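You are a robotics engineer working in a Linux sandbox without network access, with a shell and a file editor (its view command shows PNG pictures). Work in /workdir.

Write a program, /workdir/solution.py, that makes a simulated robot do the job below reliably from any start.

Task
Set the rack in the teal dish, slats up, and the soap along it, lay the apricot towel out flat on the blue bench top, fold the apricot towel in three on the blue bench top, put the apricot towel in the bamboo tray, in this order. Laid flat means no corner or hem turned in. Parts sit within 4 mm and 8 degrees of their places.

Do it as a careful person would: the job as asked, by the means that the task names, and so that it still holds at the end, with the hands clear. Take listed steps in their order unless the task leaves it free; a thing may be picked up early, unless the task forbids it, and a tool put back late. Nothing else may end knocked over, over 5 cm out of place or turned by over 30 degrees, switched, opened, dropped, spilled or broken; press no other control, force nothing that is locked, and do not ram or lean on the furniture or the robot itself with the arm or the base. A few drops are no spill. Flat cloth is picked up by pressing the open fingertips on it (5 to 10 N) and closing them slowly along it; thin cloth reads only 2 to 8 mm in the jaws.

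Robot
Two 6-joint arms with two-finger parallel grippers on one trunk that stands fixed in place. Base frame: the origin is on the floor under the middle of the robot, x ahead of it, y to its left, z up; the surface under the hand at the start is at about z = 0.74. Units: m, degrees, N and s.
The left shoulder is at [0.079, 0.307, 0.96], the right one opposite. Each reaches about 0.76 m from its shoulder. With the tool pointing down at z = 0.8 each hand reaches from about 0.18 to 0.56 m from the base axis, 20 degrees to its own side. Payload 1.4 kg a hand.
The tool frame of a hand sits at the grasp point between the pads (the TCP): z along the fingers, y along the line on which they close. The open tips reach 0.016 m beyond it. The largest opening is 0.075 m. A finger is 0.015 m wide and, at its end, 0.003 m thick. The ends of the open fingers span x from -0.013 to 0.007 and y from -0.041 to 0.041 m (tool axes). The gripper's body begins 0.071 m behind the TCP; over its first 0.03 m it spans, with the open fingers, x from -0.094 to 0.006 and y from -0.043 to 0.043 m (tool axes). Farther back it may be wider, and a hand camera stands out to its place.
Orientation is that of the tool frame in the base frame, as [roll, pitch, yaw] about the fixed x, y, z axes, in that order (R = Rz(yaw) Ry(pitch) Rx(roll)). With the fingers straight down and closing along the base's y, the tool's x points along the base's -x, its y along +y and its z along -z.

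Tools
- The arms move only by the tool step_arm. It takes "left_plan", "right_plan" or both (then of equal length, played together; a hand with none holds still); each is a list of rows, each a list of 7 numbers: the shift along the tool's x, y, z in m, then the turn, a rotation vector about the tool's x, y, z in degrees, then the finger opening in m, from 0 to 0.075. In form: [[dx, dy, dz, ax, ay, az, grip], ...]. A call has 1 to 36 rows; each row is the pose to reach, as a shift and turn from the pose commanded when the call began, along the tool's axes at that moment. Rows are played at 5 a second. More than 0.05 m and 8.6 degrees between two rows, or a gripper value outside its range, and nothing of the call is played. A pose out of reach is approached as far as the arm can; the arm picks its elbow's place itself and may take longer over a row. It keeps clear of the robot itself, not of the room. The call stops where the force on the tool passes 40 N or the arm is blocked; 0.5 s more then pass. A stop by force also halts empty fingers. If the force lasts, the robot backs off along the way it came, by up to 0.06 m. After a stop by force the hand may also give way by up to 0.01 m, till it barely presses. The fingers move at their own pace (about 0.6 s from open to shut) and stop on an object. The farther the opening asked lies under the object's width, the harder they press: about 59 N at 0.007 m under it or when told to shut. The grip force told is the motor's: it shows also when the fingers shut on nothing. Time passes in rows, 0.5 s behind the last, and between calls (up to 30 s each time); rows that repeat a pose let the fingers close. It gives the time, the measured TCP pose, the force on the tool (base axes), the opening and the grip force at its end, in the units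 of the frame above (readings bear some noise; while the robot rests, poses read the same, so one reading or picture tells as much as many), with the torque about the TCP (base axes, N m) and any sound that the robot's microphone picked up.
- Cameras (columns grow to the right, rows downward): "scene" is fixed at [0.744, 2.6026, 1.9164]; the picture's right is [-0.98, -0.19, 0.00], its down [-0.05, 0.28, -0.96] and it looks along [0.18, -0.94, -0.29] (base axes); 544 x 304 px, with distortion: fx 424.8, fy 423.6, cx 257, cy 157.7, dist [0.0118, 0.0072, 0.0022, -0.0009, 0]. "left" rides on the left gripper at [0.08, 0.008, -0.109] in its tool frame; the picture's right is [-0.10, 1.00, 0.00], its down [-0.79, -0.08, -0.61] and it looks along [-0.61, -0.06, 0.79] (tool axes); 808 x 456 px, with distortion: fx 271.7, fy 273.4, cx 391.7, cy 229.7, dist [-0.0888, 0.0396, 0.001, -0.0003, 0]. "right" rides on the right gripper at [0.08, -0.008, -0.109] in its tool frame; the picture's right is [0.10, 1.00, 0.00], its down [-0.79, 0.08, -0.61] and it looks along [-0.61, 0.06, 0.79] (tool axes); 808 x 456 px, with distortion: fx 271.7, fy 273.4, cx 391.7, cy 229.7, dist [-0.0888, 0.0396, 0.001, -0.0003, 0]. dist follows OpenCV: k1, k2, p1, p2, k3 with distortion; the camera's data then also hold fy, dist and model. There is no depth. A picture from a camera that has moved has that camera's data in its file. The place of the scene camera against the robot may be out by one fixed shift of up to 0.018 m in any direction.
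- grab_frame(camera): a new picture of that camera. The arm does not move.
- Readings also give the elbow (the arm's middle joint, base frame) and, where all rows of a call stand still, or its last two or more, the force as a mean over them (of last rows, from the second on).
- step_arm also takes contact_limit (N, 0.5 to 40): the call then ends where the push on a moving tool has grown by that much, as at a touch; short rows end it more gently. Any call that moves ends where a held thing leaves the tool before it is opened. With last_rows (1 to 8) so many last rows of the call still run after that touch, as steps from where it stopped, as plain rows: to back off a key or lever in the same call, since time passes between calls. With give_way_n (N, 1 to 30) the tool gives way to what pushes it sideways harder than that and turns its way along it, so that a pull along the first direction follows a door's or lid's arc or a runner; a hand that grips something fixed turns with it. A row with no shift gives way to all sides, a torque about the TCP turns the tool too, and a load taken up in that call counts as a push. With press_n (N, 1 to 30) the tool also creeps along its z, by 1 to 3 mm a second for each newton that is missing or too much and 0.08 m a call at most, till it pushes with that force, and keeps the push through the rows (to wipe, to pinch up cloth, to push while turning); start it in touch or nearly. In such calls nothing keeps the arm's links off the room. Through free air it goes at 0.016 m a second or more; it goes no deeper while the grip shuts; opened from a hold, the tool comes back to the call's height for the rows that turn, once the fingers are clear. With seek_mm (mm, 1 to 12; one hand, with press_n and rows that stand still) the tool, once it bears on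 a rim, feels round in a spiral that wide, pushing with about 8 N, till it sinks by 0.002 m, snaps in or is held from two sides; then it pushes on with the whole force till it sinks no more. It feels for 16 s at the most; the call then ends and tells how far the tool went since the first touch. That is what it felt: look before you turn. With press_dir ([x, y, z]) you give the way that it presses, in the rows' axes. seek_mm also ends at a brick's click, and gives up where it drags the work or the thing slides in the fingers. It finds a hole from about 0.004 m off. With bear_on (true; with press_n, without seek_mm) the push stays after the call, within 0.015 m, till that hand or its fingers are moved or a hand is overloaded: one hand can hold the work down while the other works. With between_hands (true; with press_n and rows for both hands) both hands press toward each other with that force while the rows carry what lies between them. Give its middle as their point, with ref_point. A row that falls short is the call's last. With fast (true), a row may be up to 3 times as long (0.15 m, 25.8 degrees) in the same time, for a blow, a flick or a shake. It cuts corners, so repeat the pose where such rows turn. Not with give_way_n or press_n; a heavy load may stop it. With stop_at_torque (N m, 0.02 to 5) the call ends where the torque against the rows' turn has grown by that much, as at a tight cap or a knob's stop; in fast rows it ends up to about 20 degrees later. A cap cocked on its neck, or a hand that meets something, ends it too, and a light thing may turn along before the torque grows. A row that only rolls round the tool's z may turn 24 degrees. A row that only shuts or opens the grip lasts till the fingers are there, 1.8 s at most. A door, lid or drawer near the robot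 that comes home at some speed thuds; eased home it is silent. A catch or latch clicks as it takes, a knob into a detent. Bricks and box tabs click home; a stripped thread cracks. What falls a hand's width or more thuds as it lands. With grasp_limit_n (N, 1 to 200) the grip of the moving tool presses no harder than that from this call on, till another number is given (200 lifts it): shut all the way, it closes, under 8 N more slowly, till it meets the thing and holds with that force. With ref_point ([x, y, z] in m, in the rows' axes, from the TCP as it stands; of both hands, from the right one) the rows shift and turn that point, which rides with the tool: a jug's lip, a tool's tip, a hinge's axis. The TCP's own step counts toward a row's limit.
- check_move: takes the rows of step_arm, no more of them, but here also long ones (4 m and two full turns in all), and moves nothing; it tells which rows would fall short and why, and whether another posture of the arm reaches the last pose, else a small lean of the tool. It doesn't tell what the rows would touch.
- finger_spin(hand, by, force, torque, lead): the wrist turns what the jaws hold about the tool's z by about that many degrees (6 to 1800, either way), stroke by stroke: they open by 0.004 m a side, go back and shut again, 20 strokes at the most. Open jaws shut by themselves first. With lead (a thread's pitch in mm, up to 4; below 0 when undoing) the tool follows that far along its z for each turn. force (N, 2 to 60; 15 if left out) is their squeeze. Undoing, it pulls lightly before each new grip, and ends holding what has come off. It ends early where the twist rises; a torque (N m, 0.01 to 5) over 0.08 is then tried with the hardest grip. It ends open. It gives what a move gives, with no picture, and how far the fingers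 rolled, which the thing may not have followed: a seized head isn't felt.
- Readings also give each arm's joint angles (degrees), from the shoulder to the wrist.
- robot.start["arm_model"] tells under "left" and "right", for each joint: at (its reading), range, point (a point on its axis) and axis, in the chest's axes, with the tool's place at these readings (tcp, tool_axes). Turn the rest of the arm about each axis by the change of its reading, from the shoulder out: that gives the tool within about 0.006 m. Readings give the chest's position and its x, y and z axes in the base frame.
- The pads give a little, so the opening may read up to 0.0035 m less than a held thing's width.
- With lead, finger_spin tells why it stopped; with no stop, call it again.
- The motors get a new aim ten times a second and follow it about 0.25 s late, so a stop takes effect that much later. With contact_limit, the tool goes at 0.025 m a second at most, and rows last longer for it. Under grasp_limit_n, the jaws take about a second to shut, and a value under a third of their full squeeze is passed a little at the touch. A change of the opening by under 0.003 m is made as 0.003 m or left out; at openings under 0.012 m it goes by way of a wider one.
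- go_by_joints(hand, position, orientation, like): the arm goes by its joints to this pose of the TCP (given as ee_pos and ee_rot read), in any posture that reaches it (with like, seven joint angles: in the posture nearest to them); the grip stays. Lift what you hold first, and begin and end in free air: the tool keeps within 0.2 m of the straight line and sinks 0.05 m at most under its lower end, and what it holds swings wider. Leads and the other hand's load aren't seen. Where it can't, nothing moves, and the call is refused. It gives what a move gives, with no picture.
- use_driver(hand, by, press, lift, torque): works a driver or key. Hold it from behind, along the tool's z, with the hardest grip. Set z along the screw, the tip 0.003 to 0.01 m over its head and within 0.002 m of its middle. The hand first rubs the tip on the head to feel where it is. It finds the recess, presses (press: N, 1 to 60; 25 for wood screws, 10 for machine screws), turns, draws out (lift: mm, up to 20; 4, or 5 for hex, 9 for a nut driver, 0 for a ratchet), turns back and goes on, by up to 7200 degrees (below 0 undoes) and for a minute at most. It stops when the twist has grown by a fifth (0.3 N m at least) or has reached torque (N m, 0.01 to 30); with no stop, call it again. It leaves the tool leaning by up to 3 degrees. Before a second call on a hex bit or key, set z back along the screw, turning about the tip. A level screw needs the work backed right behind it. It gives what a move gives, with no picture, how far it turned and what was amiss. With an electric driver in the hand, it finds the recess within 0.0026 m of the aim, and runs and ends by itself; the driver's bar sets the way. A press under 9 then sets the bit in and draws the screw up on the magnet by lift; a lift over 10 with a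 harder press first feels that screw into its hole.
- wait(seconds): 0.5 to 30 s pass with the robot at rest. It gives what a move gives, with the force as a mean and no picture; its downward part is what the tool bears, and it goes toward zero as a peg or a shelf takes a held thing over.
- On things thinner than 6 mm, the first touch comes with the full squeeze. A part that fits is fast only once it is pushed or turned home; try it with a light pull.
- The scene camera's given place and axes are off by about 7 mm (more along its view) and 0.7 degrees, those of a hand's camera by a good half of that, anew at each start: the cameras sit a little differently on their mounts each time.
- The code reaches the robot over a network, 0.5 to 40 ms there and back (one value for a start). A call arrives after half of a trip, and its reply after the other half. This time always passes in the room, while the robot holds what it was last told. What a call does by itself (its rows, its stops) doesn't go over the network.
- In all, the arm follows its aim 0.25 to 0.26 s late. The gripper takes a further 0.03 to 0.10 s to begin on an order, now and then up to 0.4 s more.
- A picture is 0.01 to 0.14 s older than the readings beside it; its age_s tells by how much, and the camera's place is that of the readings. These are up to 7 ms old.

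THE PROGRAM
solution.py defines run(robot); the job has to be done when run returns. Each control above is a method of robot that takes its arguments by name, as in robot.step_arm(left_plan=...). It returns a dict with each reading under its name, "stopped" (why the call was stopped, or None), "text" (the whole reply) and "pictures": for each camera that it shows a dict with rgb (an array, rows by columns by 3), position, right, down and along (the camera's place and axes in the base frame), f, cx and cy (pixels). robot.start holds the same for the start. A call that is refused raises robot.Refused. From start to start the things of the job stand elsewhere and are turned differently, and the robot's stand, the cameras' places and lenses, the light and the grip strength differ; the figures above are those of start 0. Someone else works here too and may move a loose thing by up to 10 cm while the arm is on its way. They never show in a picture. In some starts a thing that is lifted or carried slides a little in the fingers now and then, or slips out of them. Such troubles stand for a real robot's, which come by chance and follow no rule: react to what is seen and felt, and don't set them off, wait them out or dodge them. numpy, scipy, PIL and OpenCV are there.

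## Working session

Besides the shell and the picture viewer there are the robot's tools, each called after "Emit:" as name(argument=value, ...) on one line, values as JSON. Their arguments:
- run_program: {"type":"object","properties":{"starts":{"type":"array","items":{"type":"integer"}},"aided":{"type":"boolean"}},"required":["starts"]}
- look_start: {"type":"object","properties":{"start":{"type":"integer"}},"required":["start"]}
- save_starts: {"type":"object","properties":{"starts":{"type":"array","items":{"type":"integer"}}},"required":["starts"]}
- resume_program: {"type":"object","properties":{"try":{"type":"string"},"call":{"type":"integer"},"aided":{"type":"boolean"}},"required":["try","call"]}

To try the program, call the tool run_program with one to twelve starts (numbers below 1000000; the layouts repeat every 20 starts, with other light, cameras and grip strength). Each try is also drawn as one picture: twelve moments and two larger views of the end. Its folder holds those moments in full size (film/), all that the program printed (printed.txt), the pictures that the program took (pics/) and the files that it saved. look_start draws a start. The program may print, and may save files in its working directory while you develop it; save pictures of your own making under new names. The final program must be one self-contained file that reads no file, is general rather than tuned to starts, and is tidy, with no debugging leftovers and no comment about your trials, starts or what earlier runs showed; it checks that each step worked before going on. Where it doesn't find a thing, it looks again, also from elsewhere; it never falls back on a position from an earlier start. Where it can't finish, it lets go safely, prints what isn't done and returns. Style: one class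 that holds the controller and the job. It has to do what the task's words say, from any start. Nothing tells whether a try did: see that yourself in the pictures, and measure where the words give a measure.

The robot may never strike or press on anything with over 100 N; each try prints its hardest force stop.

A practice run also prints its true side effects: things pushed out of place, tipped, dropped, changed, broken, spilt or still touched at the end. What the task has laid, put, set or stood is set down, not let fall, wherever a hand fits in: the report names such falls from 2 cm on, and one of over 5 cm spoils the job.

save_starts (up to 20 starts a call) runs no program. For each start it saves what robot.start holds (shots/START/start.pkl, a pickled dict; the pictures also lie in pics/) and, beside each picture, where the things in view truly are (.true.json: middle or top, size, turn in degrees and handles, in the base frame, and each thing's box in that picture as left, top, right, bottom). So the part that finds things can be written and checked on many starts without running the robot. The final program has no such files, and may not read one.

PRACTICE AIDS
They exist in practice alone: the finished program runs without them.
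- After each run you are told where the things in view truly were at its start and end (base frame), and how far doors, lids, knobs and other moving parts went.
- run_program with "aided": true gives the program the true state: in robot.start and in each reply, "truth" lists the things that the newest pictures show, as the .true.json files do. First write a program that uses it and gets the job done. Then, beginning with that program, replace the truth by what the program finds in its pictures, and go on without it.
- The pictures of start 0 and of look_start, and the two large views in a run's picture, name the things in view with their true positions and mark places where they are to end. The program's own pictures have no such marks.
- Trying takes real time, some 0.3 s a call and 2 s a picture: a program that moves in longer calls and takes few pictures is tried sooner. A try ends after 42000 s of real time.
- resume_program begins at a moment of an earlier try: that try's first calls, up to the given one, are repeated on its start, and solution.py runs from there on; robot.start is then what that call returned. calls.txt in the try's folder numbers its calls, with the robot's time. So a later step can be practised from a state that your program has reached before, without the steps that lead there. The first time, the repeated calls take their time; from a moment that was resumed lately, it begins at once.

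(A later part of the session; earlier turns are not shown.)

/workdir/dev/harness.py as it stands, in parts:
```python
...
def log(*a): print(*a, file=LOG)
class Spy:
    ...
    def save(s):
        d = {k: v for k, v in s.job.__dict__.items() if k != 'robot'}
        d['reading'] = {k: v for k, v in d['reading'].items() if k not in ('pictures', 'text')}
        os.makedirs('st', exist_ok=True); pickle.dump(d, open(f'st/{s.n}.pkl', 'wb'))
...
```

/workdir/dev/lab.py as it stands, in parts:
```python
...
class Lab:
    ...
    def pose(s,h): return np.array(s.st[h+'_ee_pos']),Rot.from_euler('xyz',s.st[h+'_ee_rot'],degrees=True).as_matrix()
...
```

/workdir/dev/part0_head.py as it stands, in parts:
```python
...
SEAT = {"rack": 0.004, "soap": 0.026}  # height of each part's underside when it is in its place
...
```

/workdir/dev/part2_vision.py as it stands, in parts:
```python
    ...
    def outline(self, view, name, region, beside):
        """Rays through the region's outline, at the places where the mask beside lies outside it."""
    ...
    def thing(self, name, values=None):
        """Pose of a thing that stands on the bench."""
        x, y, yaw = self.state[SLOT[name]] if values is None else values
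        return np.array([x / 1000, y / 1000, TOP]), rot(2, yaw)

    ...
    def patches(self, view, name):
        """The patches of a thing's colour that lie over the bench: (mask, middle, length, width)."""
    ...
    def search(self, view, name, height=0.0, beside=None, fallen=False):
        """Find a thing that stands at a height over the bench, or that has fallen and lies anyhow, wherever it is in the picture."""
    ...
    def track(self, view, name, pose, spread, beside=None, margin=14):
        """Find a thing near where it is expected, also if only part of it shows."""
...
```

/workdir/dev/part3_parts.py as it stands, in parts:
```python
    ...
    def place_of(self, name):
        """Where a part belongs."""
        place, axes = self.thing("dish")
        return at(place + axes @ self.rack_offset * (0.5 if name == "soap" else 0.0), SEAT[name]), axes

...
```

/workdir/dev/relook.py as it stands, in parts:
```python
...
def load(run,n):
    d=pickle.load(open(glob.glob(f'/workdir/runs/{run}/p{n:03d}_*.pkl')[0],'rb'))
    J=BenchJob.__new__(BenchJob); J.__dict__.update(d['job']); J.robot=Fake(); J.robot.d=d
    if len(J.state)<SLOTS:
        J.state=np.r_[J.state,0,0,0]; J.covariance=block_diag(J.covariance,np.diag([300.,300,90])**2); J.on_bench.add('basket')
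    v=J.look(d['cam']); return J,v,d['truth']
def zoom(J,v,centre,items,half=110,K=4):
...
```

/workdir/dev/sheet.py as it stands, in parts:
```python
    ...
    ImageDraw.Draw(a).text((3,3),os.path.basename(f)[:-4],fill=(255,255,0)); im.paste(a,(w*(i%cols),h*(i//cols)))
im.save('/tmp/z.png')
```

```bash
cd /workdir/dev; cat part6_spread.py
```

```text
    # ------------------------------------------------------------------ laying the towel out

    def free_spot(self, size, yaw, wish):
        """The middle of a rectangle on the bench, as little beyond and beside a wished place as the things around allow."""
        grid = np.array([[x, y, 0.0] for x in np.linspace(-0.5, 0.5, 10) for y in np.linspace(-0.5, 0.5, 16)]) * [*size, 0]
        shifts = np.array([[x, y, 0.0] for x in np.arange(0.0, 0.2, 0.005) for y in np.arange(-0.16, 0.165, 0.01)])
        points = at(wish, 0.0) + shifts[:, None] + grid @ rot(2, yaw).T
        gaps = {name: self.distance(name, points).min(1) for name in STANDING}
        lack = sum(weight * np.maximum(0.0, margin - gaps[name]) for name, margin, weight in
                   (("dish", 0.027, 12), ("tray", 0.018, 12), ("basket", 0.018, 12), ("basket", 0.045, 0.9)))
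        return at(wish, 0.0) + shifts[(lack + shifts[:, 0] + 0.5 * np.abs(shifts[:, 1])).argmin()]

    def site(self):
        """The middle of the towel's near edge when it lies flat, with the end away from the dish in reach of both hands."""
        x, y, _ = self.thing("dish")[0]
        aside = (0.06 + 0.5 * max(0.0, x - 0.37)) * (1 if y > -0.07 else -1)
        return self.free_spot(TOWEL[::-1], 0.0, (0.44 + TOWEL[1] / 2, aside)) - [TOWEL[1] / 2, 0, 0]

    @staticmethod
    def farthest(site, half, reach):
        """How far beyond the site both hands get, that far to its sides, with a reach from their shoulders."""
        return SHOULDER["left"][0] + np.sqrt(reach ** 2 - (SHOULDER["left"][1] - half + abs(site[1])) ** 2) - site[0]

    def turn_line(self, ends, attitudes):
        """Lead both hands to new points, turning the towel between them as a line that grows no longer than at its ends."""
        (a0, b0), (a1, b1) = [self.tip(hand) for hand in HANDS], [ends[hand] for hand in HANDS]
        d0, d1 = a0 - b0, a1 - b1
        paths = {hand: [] for hand in HANDS}
        for t in np.arange(1, 9) / 8:
            angle = np.arctan2(d0[2], d0[1]) * (1 - t) + np.arctan2(d1[2], d1[1]) * t
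            length = np.hypot(*d0[1:]) * (1 - t) + np.hypot(*d1[1:]) * t
            span = np.array([d0[0] * (1 - t) + d1[0] * t, length * np.cos(angle), length * np.sin(angle)]) * (1 - 0.2 * t * (1 - t))
            for hand in HANDS:
                paths[hand].append((a0 + b0) / 2 * (1 - t) + (a1 + b1) / 2 * t + SIDE[hand] * span / 2)
        return self.sweep(paths, attitudes)

    def apart(self):
        return np.linalg.norm(self.tip("left") - self.tip("right"))

    def lead_edge(self, middles, attitudes, speed, half, skew=0.0):
        """Lead the middle of the level edge between the hands along points; tells whether both hold on."""
        if self.both_hold():
            self.sweep({hand: [middle + half * SIDE[hand] * rot(2, skew)[:, 1] for middle in middles] for hand in HANDS}, attitudes, speed)
        return self.both_hold()

    def hand_over(self, hand):
        """With both hands on the hanging towel, bring them level and let go with the other one."""
        site, half = self.site(), 0.45 * self.apart()
        self.turn_line({h: at(site + [0.1, half * SIDE[h], 0], 0.3) for h in HANDS}, {h: (40, SIDEWAYS[h], 0) for h in HANDS})
        if self.has_cloth(hand):
            self.let_go([OTHER[hand]])

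    def make_room(self, hand):
        """Take a free hand out of the middle of the bench."""
        if self.tip(hand)[1] * SIDE[hand] < 0.17:
            self.rise([hand], 0.13)
            self.move(hand, *self.air_pose(hand, at((0.42, 0.24 * SIDE[hand]), 0.22), 40), OPEN)

    def hang(self, hand, lean=0.0):
        """Let the towel hang from a hand alone, clear of the bench; tells whether it does."""
        tip, top = self.tip(hand), at(HANG[hand], HANG_HEIGHT - 0.0005 * abs(lean))
        ahead, height = max(self.site()[0] + 0.08, top[0]), tip[2] - TOP
        path = [top]
        if height < 0.4:
            self.make_room(OTHER[hand])
            path = [at(tip, max(0.1, height)), at((ahead, 0.7 * tip[1]), max(0.33, height)), at((ahead, 0.3 * tip[1]), 0.55), top]
        if lean or np.linalg.norm(tip - top) > 0.04:
            self.sweep({hand: path}, {hand: (60, SIDEWAYS[hand], lean)}, 0.16)
        return self.has_cloth(hand) and np.linalg.norm(self.tip(hand) - top) < 0.05

    def set_down(self, hand):
        """Lay what a hand has of the towel loosely on the bench, and let go."""
        self.make_room(OTHER[hand])
        site = self.site() + [0.0, 0.05 * SIDE[hand], 0.0]
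        height = max(0.1, self.tip(hand)[2] - TOP)
        steps = ((0.08, height), (0.08, min(height, 0.3)), (0.14, 0.06))
        self.sweep({hand: [at(self.tip(hand), height), *(at(site + [ahead, 0, 0], up) for ahead, up in steps)]}, {hand: (0, 0, 0)})
        self.let_go([hand])

    def lay_flap(self):
        """With the towel held by two opposite corners, lay it down so that its free corners trail toward the robot."""
        site, half = self.site(), min(self.apart(), 0.48) / 2
        far = min(0.22, self.farthest(site, half, 0.72))
        attitudes = {hand: (55, SIDEWAYS[hand], 0) for hand in HANDS}
        self.turn_line({hand: at(site + [0, half * SIDE[hand], 0], 0.33) for hand in HANDS}, attitudes)
        self.note("spread")
        return self.lead_edge([at(site + [ahead, 0, 0], up) for ahead, up in ((0.005, 0.245), (0.055, 0.18), (far, 0.065))], attitudes, 0.12, half)

    def corner_pose(self, hand, corner, hem=None, deeper=0.0):
        """The TCP pose for pinching a corner that lies on the bench: across its diagonal, or across the hem with that heading."""
        place, inward, _ = corner
        if hem is None:
            return self.pinch_pose(hand, place + (0.034 + deeper) * rot(2, inward)[:, 0], inward + 90 + 12 * SIDE[hand])
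        sense = np.sign(wrap(hem - inward, 180))
        tip = place + (0.017 + deeper) * rot(2, inward - 45 * sense)[:, 0] + 0.02 * rot(2, inward + 45 * sense)[:, 0]
        return self.pinch_pose(hand, tip, inward - 22 * sense)

    def hover(self, hand, place, axes):
        """Go over a TCP pose at the bench, with the fingers out of the camera's way, and look: the chart."""
        above = place + [0, 0, 0.055] - 0.025 * unit(axes[:, 0] * [-1, -1, 0])
        self.rise([hand], 0.08)
        self.follow({hand: [(above + [0, 0, 0.04], axes, OPEN), (above, axes, OPEN)]}, hold=1)
        return self.chart([self.look(hand)])

    def corners_near(self, hand, point):
        """The corners that lie flat around a point and point toward the robot."""
        corners = self.corners_in(self.chart(self.views_of({hand: point})))
        self.note("corners", corners)
        return [corner for corner in corners if abs(corner[1]) < 100]

    def take_corner(self, hand, corners, near, within, hem=None):
        """Pinch up the plainest of the corners that lie within some distance of a point; tells whether the hand has it."""
        corners = [c for c in corners if np.linalg.norm(c[0] - near) < within and self.corner_pose(hand, c, hem)]
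        corner = min(corners, key=lambda c: np.linalg.norm(c[0] - near) - 2 * c[2], default=None)
        for attempt in range(4 if corner else 0):
            again = self.same_corner(self.corners_in(self.hover(hand, *self.corner_pose(hand, corner, hem)), 0.2), corner, 0.035)
            self.note("again", [again] if again else [])
            if again and self.corner_pose(hand, again, hem):
                corner = again
            elif attempt or hem is None:
                return False
            pose = self.corner_pose(hand, corner, hem, 0.0035 * attempt)
            if pose and self.pinch(hand, *pose, 0.05 if hem is None else 0.046) and self.width(hand) < 0.007:
                self.hold[hand], self.clamp[hand] = "flat", rot(2, -corner[1]) @ pose[1]
                return True
            self.let_go([hand])
        return False

    def take_near_corner(self, hand, towel):
        """Pinch up the towel's near corner on a hand's side, if it lies flat."""
        near = towel.corners[-1, SIDE[hand]]
        return self.take_corner(hand, self.corners_near(hand, near), near, 0.07)

    def draw_nearer(self, hand, point):
        """Rake cloth that lies too far out for a pinch toward the robot, with shut fingertips."""
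        back = unit((SHOULDER[hand] - point) * [1, 1, 0])
        self.rise([hand], 0.12)
        self.follow({hand: [(*self.air_pose(hand, at(point, height), 0, SIDEWAYS[hand]), 0.0) for height in (0.12, 0.04)]})
        axes = self.pose(hand)[1]
        rows = [[float(v) for v in (*(axes.T @ back * length), 0, 0, 0, 0)] for length in np.r_[[0.0] * 12, np.arange(1, 9) * 0.011]]
        self.step(**{hand + "_plan": rows}, press_n=5, press_dir=[float(v) for v in -axes[2]])
        self.move(hand, self.pose(hand)[0] + [0, 0, 0.1], opening=OPEN)

    def take_anywhere(self, towel):
        """Pinch the towel up wherever a hand gets at it."""
        depth = cv2.distanceTransform(towel.chart.cloth, cv2.DIST_L2, 3) * CELL
        cells = np.argwhere(depth[::5, ::5] > min(0.022, 0.7 * depth.max())) * 5
        points = np.c_[towel.chart.origin + cells * CELL, np.full(len(cells), TOP)]
        outline = towel.chart.outlines[0].astype(np.float32)
        points = [p for p in points if cv2.pointPolygonTest(outline, (p[0], p[1]), False) > 0 and self.distance("dish", p) > 0.045
                  and min(abs(self.distance(name, p)) for name in ("tray", "basket")) > 0.035]
        options = sorted(((np.linalg.norm((p - SHOULDER[hand])[:2]), hand, p) for p in points for hand in HANDS), key=lambda o: o[0])
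        if not options:
            raise RuntimeError("the towel lies where no hand gets at it")
        poses = [(hand, self.pinch_pose(hand, point)) for _, hand, point in options[:72:6]]
        poses = [(hand, pose) for hand, pose in poses if pose]
        if not poses:
            self.draw_nearer(*options[0][1:])
        for hand, pose in poses[::3]:
            self.make_room(OTHER[hand])
            self.hover(hand, pose[0] + [0, 0, 0.03], pose[1])
            if self.pinch(hand, *pose, 0.055, pile=0.035):
                self.hold[hand] = "anywhere"
                return
            self.let_go([hand])

    def take_hold(self, towel, relaid):
        """Pinch up both near corners of a towel that lies nearly flat, else one corner, else any part of it.

        relaid: how often it was just laid by its near corners. If that doesn't help, one of them is only a crease.
        """
        share = towel.area / np.prod(TOWEL)
        if share > 0.8 and abs(towel.span - TOWEL[0]) < 0.04 and relaid < (3 if share > 0.9 else 1):
            for hand in HANDS:
                self.take_near_corner(hand, towel)
        corners = [c for c in self.corners_in(towel.chart) if abs(c[1]) < 100]
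        for corner in sorted(corners, key=lambda c: c[0][0] - 3 * c[2])[:2]:
            hand = "left" if corner[0][1] > 0 else "right"
            if not any(self.hold.values()):
                self.make_room(OTHER[hand])
                self.take_corner(hand, [corner], corner[0], 0.01)
        if not any(self.hold.values()):
            self.take_anywhere(towel)

    def edge_attitude(self, hand, tip, skew=0.0):
        """How a hand at a point is turned so as not to twist its corner, while the edge between the hands is that far askew."""
        if self.hold[hand] == "hanging":
            return 50, SIDEWAYS[hand], 0
        axes = rot(2, skew - 45 * SIDE[hand]) @ self.clamp[hand]
        tilt, roll, lean = self.attitude(hand, tip - axes @ TIP, axes)
        return max(tilt, 0.0), np.clip(roll, -86, 86), 0.6 * lean

    def lay_down(self):
        """Let the towel hang by both corners of a long edge, lay it down and let go.

        By corners that were pinched up flat, it is drawn toward the robot and comes to lie flat;
        its free edge grazes the bench first, so that it trails and doesn't curl under.
        Else it is drawn away, so that its free corners lie flat within reach.
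        """
        site, half = self.site(), TOWEL[0] / 2 - 0.03
        ends = {hand: at(site + [0.13, half * SIDE[hand], 0], 0.34) for hand in HANDS}
        attitudes = {hand: self.edge_attitude(hand, ends[hand]) for hand in HANDS}
        self.turn_line(ends, attitudes)
        self.note("curtain")
        if "hanging" in self.hold.values():
            steps = (0.0, 0.31), (0.0, 0.27), (0.03, 0.21), (0.12, 0.11), (min(0.23, self.farthest(site, half, 0.71)), 0.055)
        else:
            far = min(0.37, self.farthest(site, half, 0.77))
            steps = (far, 0.28), (far, 0.25), (0.65 * far, 0.18), (0.085, 0.06), (0.05, 0.035), (0.025, 0.028), (0.025, 0.012)
        middles = [at(site + [ahead, 0, 0], up) for ahead, up in steps]
        if self.lead_edge(middles[:1], attitudes, 0.13, half) and self.lead_edge(middles[1:], attitudes, 0.11, half):
            self.note("laid")
            self.let_go(HANDS, 0.05)

    def both_hold(self):
        return all(self.has_cloth(hand) for hand in HANDS)

    def find_second_corner(self, holder, misses):
        """One step from a hold with one hand toward both corners of a long edge; tells whether it got on."""
        taker = OTHER[holder]
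        if not (self.hang(holder, (0, 30, -30)[misses % 3] * SIDE[holder]) and self.take_lowest(taker)):
            return False
        self.note("taken", round(self.apart(), 3))
        if self.hold[holder] == "anywhere" or self.apart() < 0.42:
            self.hand_over(taker)
            return True
        if not self.lay_flap():
            return False
        self.let_go([taker])
        self.note("flap")
        site = self.site()
        places = {hand: site + [0.06, 0.125 * SIDE[hand], 0] for hand in HANDS}
        corners = self.corners_near(taker, places[taker] - [0.02, 0, 0])
        if not self.take_corner(taker, corners, places[taker], 0.1):
            if misses or self.hold[holder] == "hanging":
                self.let_go([holder])
            return False
        if self.hold[holder] == "hanging" and not any(np.linalg.norm(c[0] - places[holder]) < 0.1 for c in corners):
            # The other flap is rolled up; it unrolls when the towel hangs from the new corner alone.
            self.let_go([holder])
            return True
        # The other flap may lie over the edge between the hands: it falls off when that edge is steep.
        low = at((site[0] + 0.1, self.tip(taker)[1]), 0.07)
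        ends = {taker: low, holder: low + [0.02, 0.14 * SIDE[holder], 0.35]}
        self.turn_line(ends, {hand: self.edge_attitude(hand, ends[hand]) for hand in HANDS})
        self.note("steep")
        return True

    def find_towel(self):
        """Measure the towel where it is laid out; look over the whole bench if it isn't there."""
        towel = self.inspect(self.site() + [TOWEL[1] / 2, 0, 0], TOWEL[1])
        if towel is None or towel.area < 0.012:
            towel = self.measure(self.chart(list(self.lookouts("right"))))
        if towel is None:
            raise RuntimeError("the towel is not to be seen")
        return towel

    def curl(self, towel):
        """By how much a part of the towel's far edge stands up, as inspect's views from behind and from the sides differ on it."""
        charts = [self.chart([view]) for view in towel.chart.views]
        gains = []
        for aside in (-0.19, -0.12, -0.04, 0.04, 0.12, 0.19):
            mark = towel.middle + aside * towel.across + TOWEL[1] / 2 * towel.ahead
            ends = [self.edge_near(chart, mark, towel.ahead) for chart in charts]
            pairs = [(a - b) @ towel.ahead for a, b in zip(ends[:2], ends[2:]) if a is not None and b is not None]
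            gains += [np.mean(pairs)] if pairs else []
        return max(gains) - np.median(gains) if gains else 0.0

    def lies_flat(self, towel, share=0.96):
        """Whether that share of the towel shows, with no corner or hem turned in, on the bare bench top."""
        clear = all(self.distance(name, np.array(list(towel.corners.values()))).min() > -0.003 for name in STANDING)
        return (clear and towel.area > share * np.prod(TOWEL) and towel.diagonal > np.hypot(*TOWEL) - 0.028
                and towel.span > TOWEL[0] - 0.03 and towel.depth > TOWEL[1] - 0.005 and self.curl(towel) < 0.007)

    def spread_out(self):
        """Lay the towel out flat anew, from wherever it is; gives its measures."""
        misses, relaid, share, touched = 0, 0, 0.967, False
        while self.reading["time_s"] < PATIENCE:
            for hand in HANDS:
                if self.hold[hand] and not self.has_cloth(hand):
                    self.let_go([hand])
            holders = [hand for hand in HANDS if self.hold[hand]]
            self.note("round", self.hold)
            if len(holders) == 2:
                self.lay_down()
            elif holders and misses < 4:
                misses = 0 if self.find_second_corner(holders[0], misses) else misses + 1
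            elif holders:
                self.set_down(holders[0])
            elif "basket" in self.on_bench:
                self.take_from_basket()
                self.on_bench.discard("basket")
            else:
                towel = self.find_towel()
                if touched and self.lies_flat(towel, share):
                    return towel
                if self.lies_flat(towel, 0.94):
                    share = max(0.945, share - 0.007)  # the cameras' scale is not known better than this
                self.take_hold(towel, relaid)
                misses, relaid = 0, (relaid + 1) * all(self.hold.values())
            touched = True
        raise RuntimeError("the towel would not lie flat")
```

```bash
cd /workdir/dev; cat part7_fold.py part8_job.py part9_tail.py; cat harness.py g_common.py; cat /tmp/full.py /tmp/m1.py; cat relook.py
```

```text
    # ------------------------------------------------------------------ folding

    def end_corners(self, towel, hand, pull=0.0):
        """The near and the far corner of the flat towel's end on a hand's side, once the near one is pulled toward the robot."""
        swing = rot(2, SIDE[hand] * np.degrees(pull / 0.65))
        near, far = (towel.corners[i, SIDE[hand]] for i in (-1, 1))
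        return [(near - pull * towel.ahead + swing @ (place - near), heading(swing @ (-i * towel.ahead - SIDE[hand] * towel.across)), 0.1)
                for place, i in ((near, -1), (far, 1))]

    def pull_for(self, towel, hand):
        """How far an end has to be pulled by the other hand till the hand on its side reaches its far corner; None if it can't."""
        hem = heading(towel.ahead)
        for pull in np.arange(0.0, 0.115, 0.01):
            near, far = self.end_corners(towel, hand, pull)
            if not self.corner_pose(OTHER[hand], near, hem):
                return None
            if self.corner_pose(hand, far, hem):
                return pull
        return None

    def pull_corner(self, hand, point):
        """Draw a held corner to a point, as low as can be with the wrist out of the other arm's way."""
        poses = ((at(point, height), facing(yaw * SIDE[hand], tilt))
                 for height in (0.02, 0.035, 0.05, 0.065, 0.08) for tilt in (48, 42) for yaw in (-40, -30, -50, -70))
        tip, axes = next((pose for pose in poses if self.can_be(hand, pose[0] - pose[1] @ TIP, pose[1])), (point, self.pose(hand)[1]))
        self.rise([hand], tip[2] - TOP)
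        self.move(hand, tip - axes @ TIP, axes, pace=0.012, hold=1)

    def take_end(self, towel):
        """Pinch up both corners of one end of the flat towel; gives the hand that has the far one, or None."""
        pulls = {hand: self.pull_for(towel, hand) for hand in HANDS}
        hand = min((hand for hand in HANDS if pulls[hand] is not None), key=pulls.get, default=None)
        self.note("pulls", pulls)
        if hand is None:
            return None
        puller, hem = OTHER[hand], heading(towel.ahead)
        near, far = self.end_corners(towel, hand)[0], self.end_corners(towel, hand, pulls[hand])[1]
        self.move(hand, *self.air_pose(hand, at(far[0] - 0.13 * towel.ahead + 0.14 * SIDE[hand] * towel.across, 0.19), 18), OPEN)
        if not self.take_corner(puller, [near], near[0], 0.01, hem):
            return None
        start, error = self.tip(puller), np.zeros(3)
        for pull in max(0.0, pulls[hand] - 0.02) + np.arange(0.0, 0.05, 0.015):
            self.pull_corner(puller, start - pull * towel.ahead)
            place, inward, leg = self.end_corners(towel, hand, pull + 0.015)[1]
            far = place + error, inward, leg
            seen = self.same_corner(self.corners_in(self.chart([self.look(hand)])), far, 0.05)
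            self.note("corners", [seen] if seen else [])
            far = seen or far
            error = far[0] - place
            if self.corner_pose(hand, (far[0] + 0.004 * towel.ahead, *far[1:]), hem):
                break
        if self.has_cloth(puller) and self.take_corner(hand, [far], far[0], 0.01, hem):
            return hand
        self.let_go([puller])
        return None

    def fold(self, towel):
        """Lift the flat towel by one end and lower it to and fro, so that it lies in three layers; gives its measures, or None."""
        hand = self.take_end(towel)
        if hand is None:
            return None
        side, half = SIDE[hand], min(self.apart() / 2 + 0.004, TOWEL[1] / 2 - 0.02)
        start, skew = (self.tip("left") + self.tip("right")) / 2, -15.0 * side
        stack = self.free_spot((TOWEL[0] / 3 + 0.02, TOWEL[1] + 0.02), skew, (0.56, -0.02 * side))
        ahead, drift = rot(2, skew)[:, 0], 0.017 * side * rot(2, skew)[:, 1]  # the free end lands toward the near corner's side
        peeled = at(start + [0.02, -0.1 * side, 0.0], 0.28)
        self.note("end", round(half, 3), stack)
        legs = (([at(start, 0.07), at(start + [0.015, -0.025 * side, 0.0], 0.11)], -84 * side, 0.11),
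                ([peeled], -65 * side, 0.13),
                ([at((peeled + stack) / 2, 0.43)], -45 * side, 0.13),
                ([at(stack + drift + 0.02 * ahead, 0.48)], skew, 0.11),
                ([at(stack + drift + 0.06 * ahead, 0.455)], skew, 0.08),
                ([at(stack + drift + 0.06 * ahead, 0.435), at(stack + drift / 2 - 0.078 * ahead, 0.315)], skew, 0.09),
                ([at(stack + 0.067 * ahead, 0.165)], skew, 0.09),
                ([at(stack - 0.05 * ahead, 0.045), at(stack - 0.062 * ahead, 0.028)], skew, 0.09))
        for middles, askew, speed in legs:
            attitudes = {h: self.edge_attitude(h, middles[-1] + half * SIDE[h] * rot(2, askew)[:, 1], askew) for h in HANDS}
            if abs(askew) > 60:
                attitudes[OTHER[hand]] = 50, 10 * side, 0  # keeps the wrist that reaches across from the other arm
            if not self.lead_edge(middles, attitudes, speed, half, askew):
                return None
            self.note("stroke")
        self.let_go(HANDS, 0.035)
        self.note("stroke")
        towel = self.inspect(stack, TOWEL[0] / 3, 0.012)
        return towel if self.is_folded(towel) else None

    @staticmethod
    def is_folded(towel):
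        """Whether the towel's outline is a neat rectangle of its width by a third of its length."""
        if towel is None:
            return False
        short, long = sorted((towel.span, towel.depth))
        return abs(short - TOWEL[0] / 3) < 0.04 and abs(long - TOWEL[1]) < 0.035 and towel.area > 0.85 * short * long

    # ------------------------------------------------------------------ into the tray

    def carry_stack(self, points, yaw, speed=0.1):
        """Lead the left hand with the folded towel along points; tells whether it holds on."""
        roll = np.clip(yaw - heading(points[-1] - SHOULDER["left"]), -104, 104)
        self.sweep({"left": points}, {"left": (0, roll, 0)}, speed)
        return self.has_cloth("left")

    def take_stack(self, towel, inset):
        """Pinch the folded towel that far from its left end and lift it there; gives the hand's yaw if all layers came along.

        The hand leans, so that the outer finger stands on the bench and sweeps up the lowest layer too.
        """
        hand, end = "left", towel.middle + towel.across * towel.span / 2
        pose = self.pinch_pose(hand, end - inset * towel.across, heading(towel.across))
        self.make_room(OTHER[hand])
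        end = pose and self.edge_near(self.hover(hand, pose[0] + [0, 0, 0.02], pose[1]), end, towel.across)
        pose = None if end is None else self.pinch_pose(hand, end - inset * towel.across, heading(towel.across))
        if pose is None:
            return None
        axes = turn(-11 * towel.ahead) @ pose[1]
        place = end - inset * towel.across - axes @ TIP
        if self.pinch(hand, place, axes, 0.07, 9, 0.03, -0.02 * towel.across) and self.width(hand) > 0.006:
            start, yaw = self.tip(hand), wrap(heading(pose[1][:, 1]) - 90)
            self.carry_stack([at(start, 0.05), at(start - 0.08 * towel.across, 0.135)], yaw)
            chart = self.chart([self.look(hand)])
            spots = [end - i * towel.across + j * towel.ahead for i in (0.025, 0.035, 0.045) for j in np.arange(0.0, 0.06, 0.01)]
            self.note("stack", inset, self.width(hand), self.cells(chart, chart.cloth, spots).mean().round(2))
            if self.cells(chart, chart.cloth, spots).mean() < 0.4 and self.has_cloth(hand):
                return yaw
            self.carry_stack([at(start, 0.04), at(start, 0.02)], yaw)
        self.note("thin", inset, self.width(hand))
        self.let_go([hand], 0.04)
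        return None

    def put_in_tray(self, towel):
        """Carry the folded towel by one end and lay it in the tray; tells whether it lies there."""
        hand = "left"
        self.views_of({hand: self.thing("tray")[0]}, 0.17, 0.22, 5)
        for inset in (0.03, 0.026, 0.03, 0.026):
            yaw = self.take_stack(towel, inset)
            if yaw is not None:
                break
            towel = self.inspect(towel.middle, TOWEL[0] / 3, 0.012)
            if not self.is_folded(towel):
                return False
        else:
            return False
        place, axes = self.thing("tray")
        axes = rot(2, wrap(heading(axes[:, 0]), 180))
        turned = yaw + heading(axes[:, 0]) + 90 - heading(towel.ahead)
        steps = ((0.14, 0.32), (0.14, 0.28), (0.115, 0.235), (0.075, 0.18), (-0.015, 0.125), (-0.085, 0.07), (-0.115, 0.04),
                 (-0.115, 0.022))  # the free end touches down while the hand comes back, so that it trails
        lower = [at(place + axes @ [ahead, 0.013, 0.0], up) for ahead, up in steps]
        held = self.carry_stack([at(self.tip(hand) - 0.02 * towel.across, 0.33)], yaw) and self.carry_stack(lower[:1], turned)
        self.note("hanging")
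        held = held and self.carry_stack(lower[1:], turned, 0.08)
        self.note("down")
        self.let_go([hand], 0.04)
        return held and self.in_tray()

    def in_tray(self):
        """Whether the towel lies folded inside the tray."""
        place = self.thing("tray")[0]
        views = [view for back, aside in ((0.2, -0.04), (0.19, 0.05), (0.06, 0.0))
                 for view in self.views_of({"left": place + [0, aside, 0]}, back, 0.23, 0)]
        towel = self.measure(self.chart(views, 0.018))
        self.note("inspect", towel)
        return self.is_folded(towel) and all(self.distance("tray", c) < 0.008 for c in towel.corners.values())

    # ------------------------------------------------------------------ the job

    def towel_job(self):
        """Lay the towel out, fold it and put it in the tray; from the start again if it comes apart."""
        if "tray" not in self.found:
            self.find("tray", "left")
        while self.steps_done < 5:
            self.steps_done = 2
            towel = self.spread_out()
            self.steps_done = 3
            self.check_parts()
            towel = self.fold(towel)
            if towel:
                self.steps_done = 4
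                self.steps_done += self.put_in_tray(towel)

    def let_go_safely(self):
        """Set down whatever the hands hold."""
        if all(self.hold.values()):
            self.hand_over("left")
        for hand in HANDS:
            if self.hold[hand]:
                self.set_down(hand)
            elif self.grip[hand] == 0.0:
                self.lower_part(hand)
                self.set_grip([hand], OPEN, 3)

    def run(self):
        try:
            self.survey()
            for name in ("rack", "soap"):
                self.seat(name, self.thing(name) if name in self.found else None)
                self.steps_done += 1
            self.towel_job()
            self.check_parts()
        except (RuntimeError, self.robot.Refused) as trouble:
            print(f"Stopped: {trouble}. Not done: {', '.join(STEPS[self.steps_done:] or STEPS[1:2])}.")
            self.let_go_safely()
        self.park(HANDS)


def run(robot):
    BenchJob(robot).run()


# ======================= development harness (not part of the final program) =======================
import re, os, sys, pickle, time, traceback
sys.path.insert(0, '/workdir/dev')
import overlay
np.set_printoptions(precision=3, suppress=True, linewidth=200)
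START = int(os.getcwd().split('start')[-1]) if 'start' in os.getcwd() else 0
LOG = open('log.txt', 'w', buffering=1)
def log(*a): print(*a, file=LOG)
class Spy:
    def __init__(s, robot, n=0):
        s.r = robot; s.start = robot.start; s.Refused = robot.Refused; s.n = n; s.job = None; s.truth = {}; s.t0 = time.time(); s.time = 0
        for t in robot.start.get('truth', []): s.truth[t['name']] = t
    def __getattr__(s, name):
        f = getattr(s.r, name)
        def g(**k):
            s.save(); r = f(**k); s.n += 1; s.time = r.get('time_s', s.time)
            for t in r.get('truth', []): s.truth[t['name']] = t
            who = '<'.join(fr.name for fr in traceback.extract_stack()[-2:-7:-1] if fr.name not in ('step', 'follow', 'look', 'run', 'main', '<module>'))
            if name == 'step_arm':
                hs = [h for h in HANDS if h + '_plan' in k]; s.job.reading.update(r)
                log(s.n, '%.1f' % s.time, who, len(k[hs[0] + '_plan']), *[f"{h[0].upper()}{(s.job.tip(h) - [0, 0, TOP]).round(3)} w{r[h + '_gripper_width']:.4f} F{r[h + '_wrist_force']}" for h in hs], (r['stopped'] or '')[:90], *[x[:200] for x in r['text'].splitlines() if re.search('short|reach|clear of|itself', x)][:1])
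            return r
        return g
    def save(s):
        d = {k: v for k, v in s.job.__dict__.items() if k != 'robot'}
        d['reading'] = {k: v for k, v in d['reading'].items() if k not in ('pictures', 'text')}
        os.makedirs('st', exist_ok=True); pickle.dump(d, open(f'st/{s.n}.pkl', 'wb'))
class Dev(BenchJob):
    def look(s, hand):
        before = {k: pickle.loads(pickle.dumps(v)) for k, v in s.__dict__.items() if k not in ('robot', 'reading')}
        before['reading'] = {k: v for k, v in s.reading.items() if k not in ('pictures', 'text')}
        v = super().look(hand); n = s.robot.n
        pickle.dump(dict(pic=v.picture, cam=hand, job=before, truth=dict(s.robot.truth)), open(f'p{n:03d}_{hand}.pkl', 'wb'))
        t = s.towel_truth()
        log(n, 'look', hand, sorted(v.seen - {'bench'}))
        return v
    def report(s, tag, name, pose):
        d = s.thing('dish'); e = pose[0] + pose[1][:, 2] * SIZE[name][2] / 2 - d[0] - [0, 0, .008]
        log('   ', tag, name, 'est', (e * 1e3).round(1), round(wrap(heading(pose[1][:, 0]) - heading(d[1][:, 0]), 180), 1), round(np.degrees(np.arccos(min(1, pose[1][2, 2])))), 'true', s.true_off(name, 'dish'))
    def held_pose(s, v, name, held):
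        h = super().held_pose(v, name, held); s.report('held' if h is not held else 'NOT SEEN held', name, (v.tool[0] + v.tool[1] @ h[0], v.tool[1] @ h[1])); return h
    def part_seen(s, v, name):
        p = super().part_seen(v, name)
        if p is not None and np.linalg.norm(p[0] - s.thing('dish')[0]) < .05: s.report('seen', name, p)
        return p
    def shift(s):
        return np.r_[s.thing('dish')[0][:2] - s.robot.truth['teal soap dish']['centre'][:2], 0]
    def corners(s): return np.array(s.towel_truth()['own_corners']) + s.shift()
    def say(s, tag):
        t = s.towel_truth(); log('  ##', tag, t['own_corners'], t['lies_open'], t['top_z'])
    def note(s, tag, *x):
        K = s.corners() - [0, 0, TOP]; t = s.towel_truth()
        def nm(p): d = np.linalg.norm(K + [0, 0, TOP] - p, axis=1); return 'ABCD'[d.argmin()] + '%d' % (d.min() * 1e3)
        if tag in ('corners', 'again'): log('  ##', tag, [(c[0][:2].round(3).tolist(), round(c[1]), round(float(c[2]), 3), nm(c[0])) for c in x[0]])
        elif tag[:7] == 'inspect':
            w = x[0]; d = lambda a, b: int(np.linalg.norm(K[a] - K[b]) * 1e3)
            log('  ##', tag, s.robot.n, w and 'mid %s yaw %d span %.3f depth %.3f ext %s area %.4f diag %.3f flat %s' % (w.middle[:2].round(3), heading(w.ahead), w.span, w.depth, w.extent.round(3), w.area, w.diagonal, s.lies_flat(w)),
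                'TRUE', t['lies_open'], 'top', int((t['top_z'] - TOP) * 1e3), 'diag', d(0, 2), d(1, 3), (K * 1e3).round().astype(int).tolist(), {k: v for k, v in t.items() if k not in ('name', 'centre', 'corners', 'own_corners', 'top_z', 'lies_open', 'box')} or '')
        elif tag == 'fresh': log('  ##', tag, (x[0] - [0, 0, TOP]).round(3), nm(x[0]), *x[1:])
        else: log('  ##', tag, s.robot.n, *x, *[h[0].upper() + nm(s.tip(h)) for h in HANDS if s.has_cloth(h)], (K * 1e3).round().astype(int).tolist(), *(['box', ((np.array(t['corners']) + s.shift())[:, :2] * 1e3).round().astype(int).tolist(), 'top', int((t['top_z'] - TOP) * 1e3)] if tag in ('stroke', 'down', 'hanging') else []), t['lies_open'])
        if tag == 'round' and s.robot.time > s.LIMIT: raise RuntimeError('time')
        for h in s.SNAP.get(tag, ()):
            pic = s.robot.grab_frame(camera=h)['pictures'][h]; pickle.dump(dict(pic=pic), open(f'p{s.robot.n:03d}_{tag.replace(" ", "")}.pkl', 'wb'))
    LIMIT, SNAP = 1e9, {}
    def towel_truth(s): return s.robot.truth.get('apricot towel')
    def true_off(s, a, b):
        T = s.robot.truth; N = dict(dish='teal soap dish', rack='slatted soap rack', soap='lavender guest soap')
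        if N[a] not in T or N[b] not in T: return None
        A, B = T[N[a]], T[N[b]]
        return '%s %d %d' % (((np.array(A['centre']) - B['centre']) * 1e3).round().astype(int), wrap(A['yaw'] - B['yaw'], 180), A['tilt'])
def begin(robot, resume=None):
    """resume=(try, call): take the job's state from that try"""
    spy = Spy(robot, resume[1] if resume else 0)
    if resume:
        J = Dev.__new__(Dev); J.__dict__.update(pickle.load(open(f'/workdir/runs/{resume[0]}/st/{resume[1]}.pkl', 'rb'))); J.robot = spy
    else:
        J = Dev(spy)
    spy.job = J
    return J
def done(J):
    J.robot.save(); t=J.towel_truth(); print(J.robot.n,'w',J.width('left'),J.width('right'),'sim',J.robot.time,'real', round(time.time() - J.robot.t0))
def grab(J,h,pt,along=None,op=0.05,force=7,pile=.008):
    o=J.pinch_pose(h,at(pt,0),along); log('  pinch pose',h,pt,along,o and (round(heading(o[1][:,1])-90),round(np.degrees(np.arccos(-o[1][2,2])))))
    if o is None: raise RuntimeError('no pinch pose')
    p,R=o
    J.rise([h],0.09); J.follow({h:[(p+[0,0,.09],R,op),(p+[0,0,.05],R,op)]},hold=1); J.look(h)
    ok=J.pinch(h,p,R,op,force,pile); J.look(h); J.say('pinched %s %.4f'%(ok,J.width(h))); return ok
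def prep(J):
    J.survey(); J.park(['left'])
    if 'basket' not in J.found: J.find('basket','right')
    if 'tray' not in J.found: J.find('tray','left')
def near(J,h):
    K=J.corners(); d=np.linalg.norm(K-J.tip(h),axis=1); return 'ABCD'[d.argmin()]+' %.3f'%d.min()
def run(robot):
    J = begin(robot); J.LIMIT=0
    for name in ('fold','put_in_tray','check_parts','seat'):
        def wrap_(f,name):
            def g(*a):
                r=f(*a); log('  ##',name.upper(),J.robot.n,round(J.robot.time),bool(r),J.true_off('rack','dish'),'|',J.true_off('soap','dish')); return r
            return g
        setattr(Dev,name,wrap_(getattr(Dev,name),name))
    try: J.run()
    except Exception: print(traceback.format_exc()[-600:])
    print('steps',J.steps_done); done(J)
    if START%20 in (3,6) and J.steps_done==5:
      try:
        q=np.array([10.,62.,5.,60.,90.,0.]); p,R=J.forward('right',q)
        r=J.robot.go_by_joints(hand='right',position=p.tolist(),like=np.insert(q,2,0.).tolist(),orientation=Rotation.from_matrix(R).as_euler('xyz',degrees=True).tolist())
        J.reading.update(r); log('ELBOW',p,r['right_joint angles']); J.park(HANDS); log('ELBOW',J.reading['right_joint angles'])
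      except Exception: log('ELBOW',traceback.format_exc()[-400:])
DROPS={'rack':[(.03,0,0),(0,.02,0),(0,.036,0),(.02,.015,40),(0,-.012,0),(.06,.01,10),(0,.03,20),(0,0,80)],
       'soap':[(.052,0,0),(0,.027,0),(.01,.036,0),(.03,.024,60),(-.048,.01,20),(0,-.03,10),(0.,.032,80),(.02,-.027,-15)]}
def run(robot):
    J = begin(robot); J.LIMIT=0; done_=set(); k=START%10
    def state(): return J.true_off('rack','dish'),'|',J.true_off('soap','dish'),J.robot.truth['teal soap dish']['centre']
    for name in ('seat','slide_clear','pick'):
        def wrap_(f,name):
            def g(*a):
                r=f(*a); log('  ##',name.upper(),J.robot.n,round(J.robot.time),bool(r),*state()); return r
            return g
        setattr(Dev,name,wrap_(getattr(Dev,name),name))
    put=Dev.put
    def drop(s,hand,name,held,spot=None):
        if name in done_ or spot: return put(s,hand,name,held,spot)
        done_.add(name); a,b,y=DROPS[name][k]; p,R=s.place_of(name); t=(p+R@[a,b,0],R@rot(2,y))
        s.move(hand,*s.carry_pose(hand,held,t,TOP+CARRY_HEIGHT-p[2]),pace=.025,hold=1); s.release_part(hand,name); s.look(hand); log('  ## DROP',name,DROPS[name][k],*state())
    Dev.put=drop
    try:
        J.survey()
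        for name in ("rack", "soap"):
            J.seat(name, J.thing(name) if name in J.found else None)
        J.check_parts()
    except Exception: print(traceback.format_exc()[-600:])
    print(*state(),J.robot.time)
import pickle,glob,sys
sys.path.insert(0,'/workdir/dev')
from core import *
import overlay
np.set_printoptions(precision=1,suppress=True,linewidth=200)
class Fake:
    def grab_frame(s,camera): return {'pictures':{camera:s.d['pic']}}
def load(run,n):
    d=pickle.load(open(glob.glob(f'/workdir/runs/{run}/p{n:03d}_*.pkl')[0],'rb'))
    J=BenchJob.__new__(BenchJob); J.__dict__.update(d['job']); J.robot=Fake(); J.robot.d=d
    if len(J.state)<SLOTS:
        J.state=np.r_[J.state,0,0,0]; J.covariance=block_diag(J.covariance,np.diag([300.,300,90])**2); J.on_bench.add('basket')
    v=J.look(d['cam']); return J,v,d['truth']
def zoom(J,v,centre,items,half=110,K=4):
    u,w=J.project(v,centre)[0]; M=np.array([[K,0,-K*(u-half)+(K-1)/2],[0,K,-K*(w-half)+(K-1)/2]])
    im=cv2.warpAffine(v.picture['rgb'],M,(2*half*K,2*half*K),flags=cv2.INTER_CUBIC)
    P=lambda pts:J.project(v,pts)@M[:,:2].T+M[:,2]
    for name,pose,rays in items:
        if pose is not None:
            h=cv2.convexHull((P(SHAPE[name]@pose[1].T+pose[0])*16).astype(np.int32)); cv2.polylines(im,[h],True,(255,255,0),1,cv2.LINE_AA,4)
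        if rays is not None and len(rays):
            for p in P(v.place+(rays*v.scale+v.shift)@v.axes.T): cv2.circle(im,tuple(np.clip(p,-999,3000).round().astype(int).tolist()),2,(255,0,0),-1)
    return im[::-1,::-1]
```

```bash
cd /workdir/dev; export PYTHONPATH=$PYTHONPATH:.; cat > /tmp/u1.py <<'E'
from relook import *
from PIL import Image
ims=[]
for run,n,name in (('041_start407',100,'soap'),('041_start402',31,'rack'),('041_start414',178,'soap')):
    J,v,T=load(run,n)
    beside = v.mask["bench"] | v.mask["dish"] | (v.mask["wood"] & (name == "soap"))
    print(run,n,v.seen,[(p[1].round(3),round(p[2],3),round(p[3],3),int(p[0].sum())) for p in J.patches(v,name)])
    for t,m in (('track',J.track(v,name,J.place_of(name),[12,12,4,8,8,8],beside,margin=24)),('seat',J.search(v,name,SEAT[name],beside)),('bench',J.search(v,name)),('fallen',J.search(v,name,.01,beside,fallen=True))):
        print('  ',t,m and (m.pose[0].round(3).tolist(),round(m.flaw,3),m.agreeing,len(m.rays),m.doubt))
    rs=[J.outline(v,name,p[0],beside) for p in J.patches(v,name)]
    print([len(r) for r in rs])
    im=zoom(J,v,J.thing('dish')[0],[(name,None,r) for r in rs],half=150,K=2); ims.append(im)
Image.fromarray(np.hstack(ims)).save('/tmp/z.png')
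E
python3 /tmp/u1.py
```

```text
041_start407 100 {'bench', 'dish'} [(array([ 0.4, -0. ]), 0.03, 0.03, 1685), (array([0.4, 0. ]), 0.04, 0.01, 320)]
   track None
   seat None
   bench None
   fallen None
[21, 11]
041_start402 31 {'bench', 'soap'} [(array([ 0.3, -0.1]), 0.107, 0.055, 7863), (array([0.5, 0.6]), 0.212, 0.058, 368)]
   track None
   seat None
   bench None
   fallen ([0.326, -0.092, 0.754], np.float64(0.061), 60, 60, array([0.9, 0.9, 1.2, 1.8, 0.9, 0.5]))
[60, 0]
041_start414 178 {'bench'} []
   track None
   seat None
   bench None
   fallen None
[]
```

View /tmp/z.png

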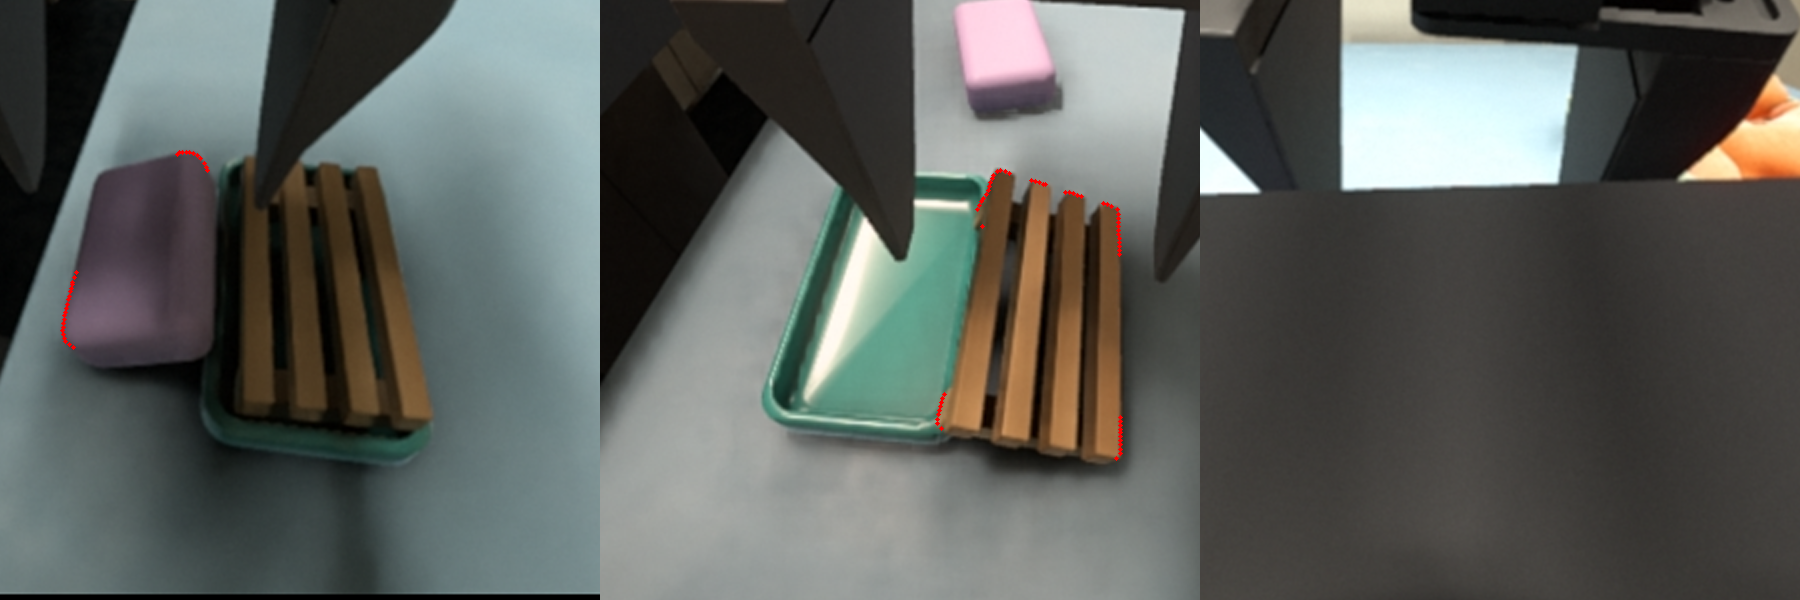

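```bash
cd /workdir/dev; export PYTHONPATH=$PYTHONPATH:.; cat /tmp/t3.py; cat > /tmp/u2.py <<'E'
from relook import *
from PIL import Image
ims=[]
for run,n,name in (('041_start407',100,'soap'),('041_start402',31,'rack'),('041_start407',109,'soap')):
    J,v,T=load(run,n)
    r,g,b=np.moveaxis(v.relative,2,0); red,blue=np.log(r/g),np.log(b/g)
    m=(red > 0.11) & (blue > -0.045) & (red + 2.2 * blue > 0.09)
    im=v.picture['rgb'].copy(); im[m&(r>.5)]=(255,0,0); im[m&(r<=.5)&(r>.3)]=(0,255,0); im[m&(r<=.3)]=(0,0,255)
    k=m&(r<=.5)&(r>.3); print(np.percentile(red[k],[10,50,90]).round(2).tolist(),np.percentile(blue[k],[10,50,90]).round(2).tolist())
    ims.append(im)
Image.fromarray(np.vstack(ims)).save('/tmp/z.png')
E
python3 /tmp/u2.py
```

```text
from relook import *
import re,os
from multiprocessing import Pool
N=dict(dish='teal soap dish', rack='slatted soap rack', soap='lavender guest soap')
def one(a):
    run,n=a; J,v,T=load(run,n); out=[]
    d=pickle.load(open(glob.glob(f'/workdir/runs/{run}/p{n:03d}_*.pkl')[0],'rb'))['job']
    for name in ('rack','soap'):
        if N[name] not in T or 'dish' not in J.found: continue
        if T[N[name]]['centre'][2]>0.782 or (name=='rack' and T[N[name]]['centre'][2]>0.766) or min(J.grip.values())==0: continue
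        v.seen.discard(name)
        p=J.part_seen(v,name); t=T[N[name]]
        if p is None: out.append((run[-3:],n,name,None,t['tilt'])); continue
        e=(p[0]+p[1][:,2]*SIZE[name][2]/2-J.thing('dish')[0]-[0,0,.008]-(np.array(t['centre'])-T[N['dish']]['centre']))*1e3
        out.append((run[-3:],n,name,e.round().tolist(),t['tilt'],round(np.degrees(np.arccos(min(1,abs(p[1][2,2]))))),round(wrap(heading(p[1][:,0])-t['yaw'],180)),round(float(np.linalg.norm(v.place-p[0])),2)))
    return out
if __name__=='__main__':
    jobs=[]
    for d in sorted(glob.glob('/workdir/runs/040*')+glob.glob('/workdir/runs/037_start30[356]')+glob.glob('/workdir/runs/035_start2[01]5')):
        jobs+=[(os.path.basename(d),int(os.path.basename(f)[1:4])) for f in sorted(glob.glob(d+'/p0[0-9][0-9]_[lr]*'))[4:]]
    R=sum(Pool(2).map(one,jobs),[])
    print(len(R),'none',sum(r[3] is None for r in R))
    for r in R:
        if r[3] is None and r[4]>3 or r[3] and (np.linalg.norm(r[3])>8 or abs(r[5]-r[4])>6 or abs(r[6])>6): print(*r)
[0.25, 0.3, 0.32] [0.04, 0.11, 0.14]
[0.12, 0.16, 0.18] [0.16, 0.19, 0.2]
[0.25, 0.31, 0.32] [0.03, 0.1, 0.13]
```

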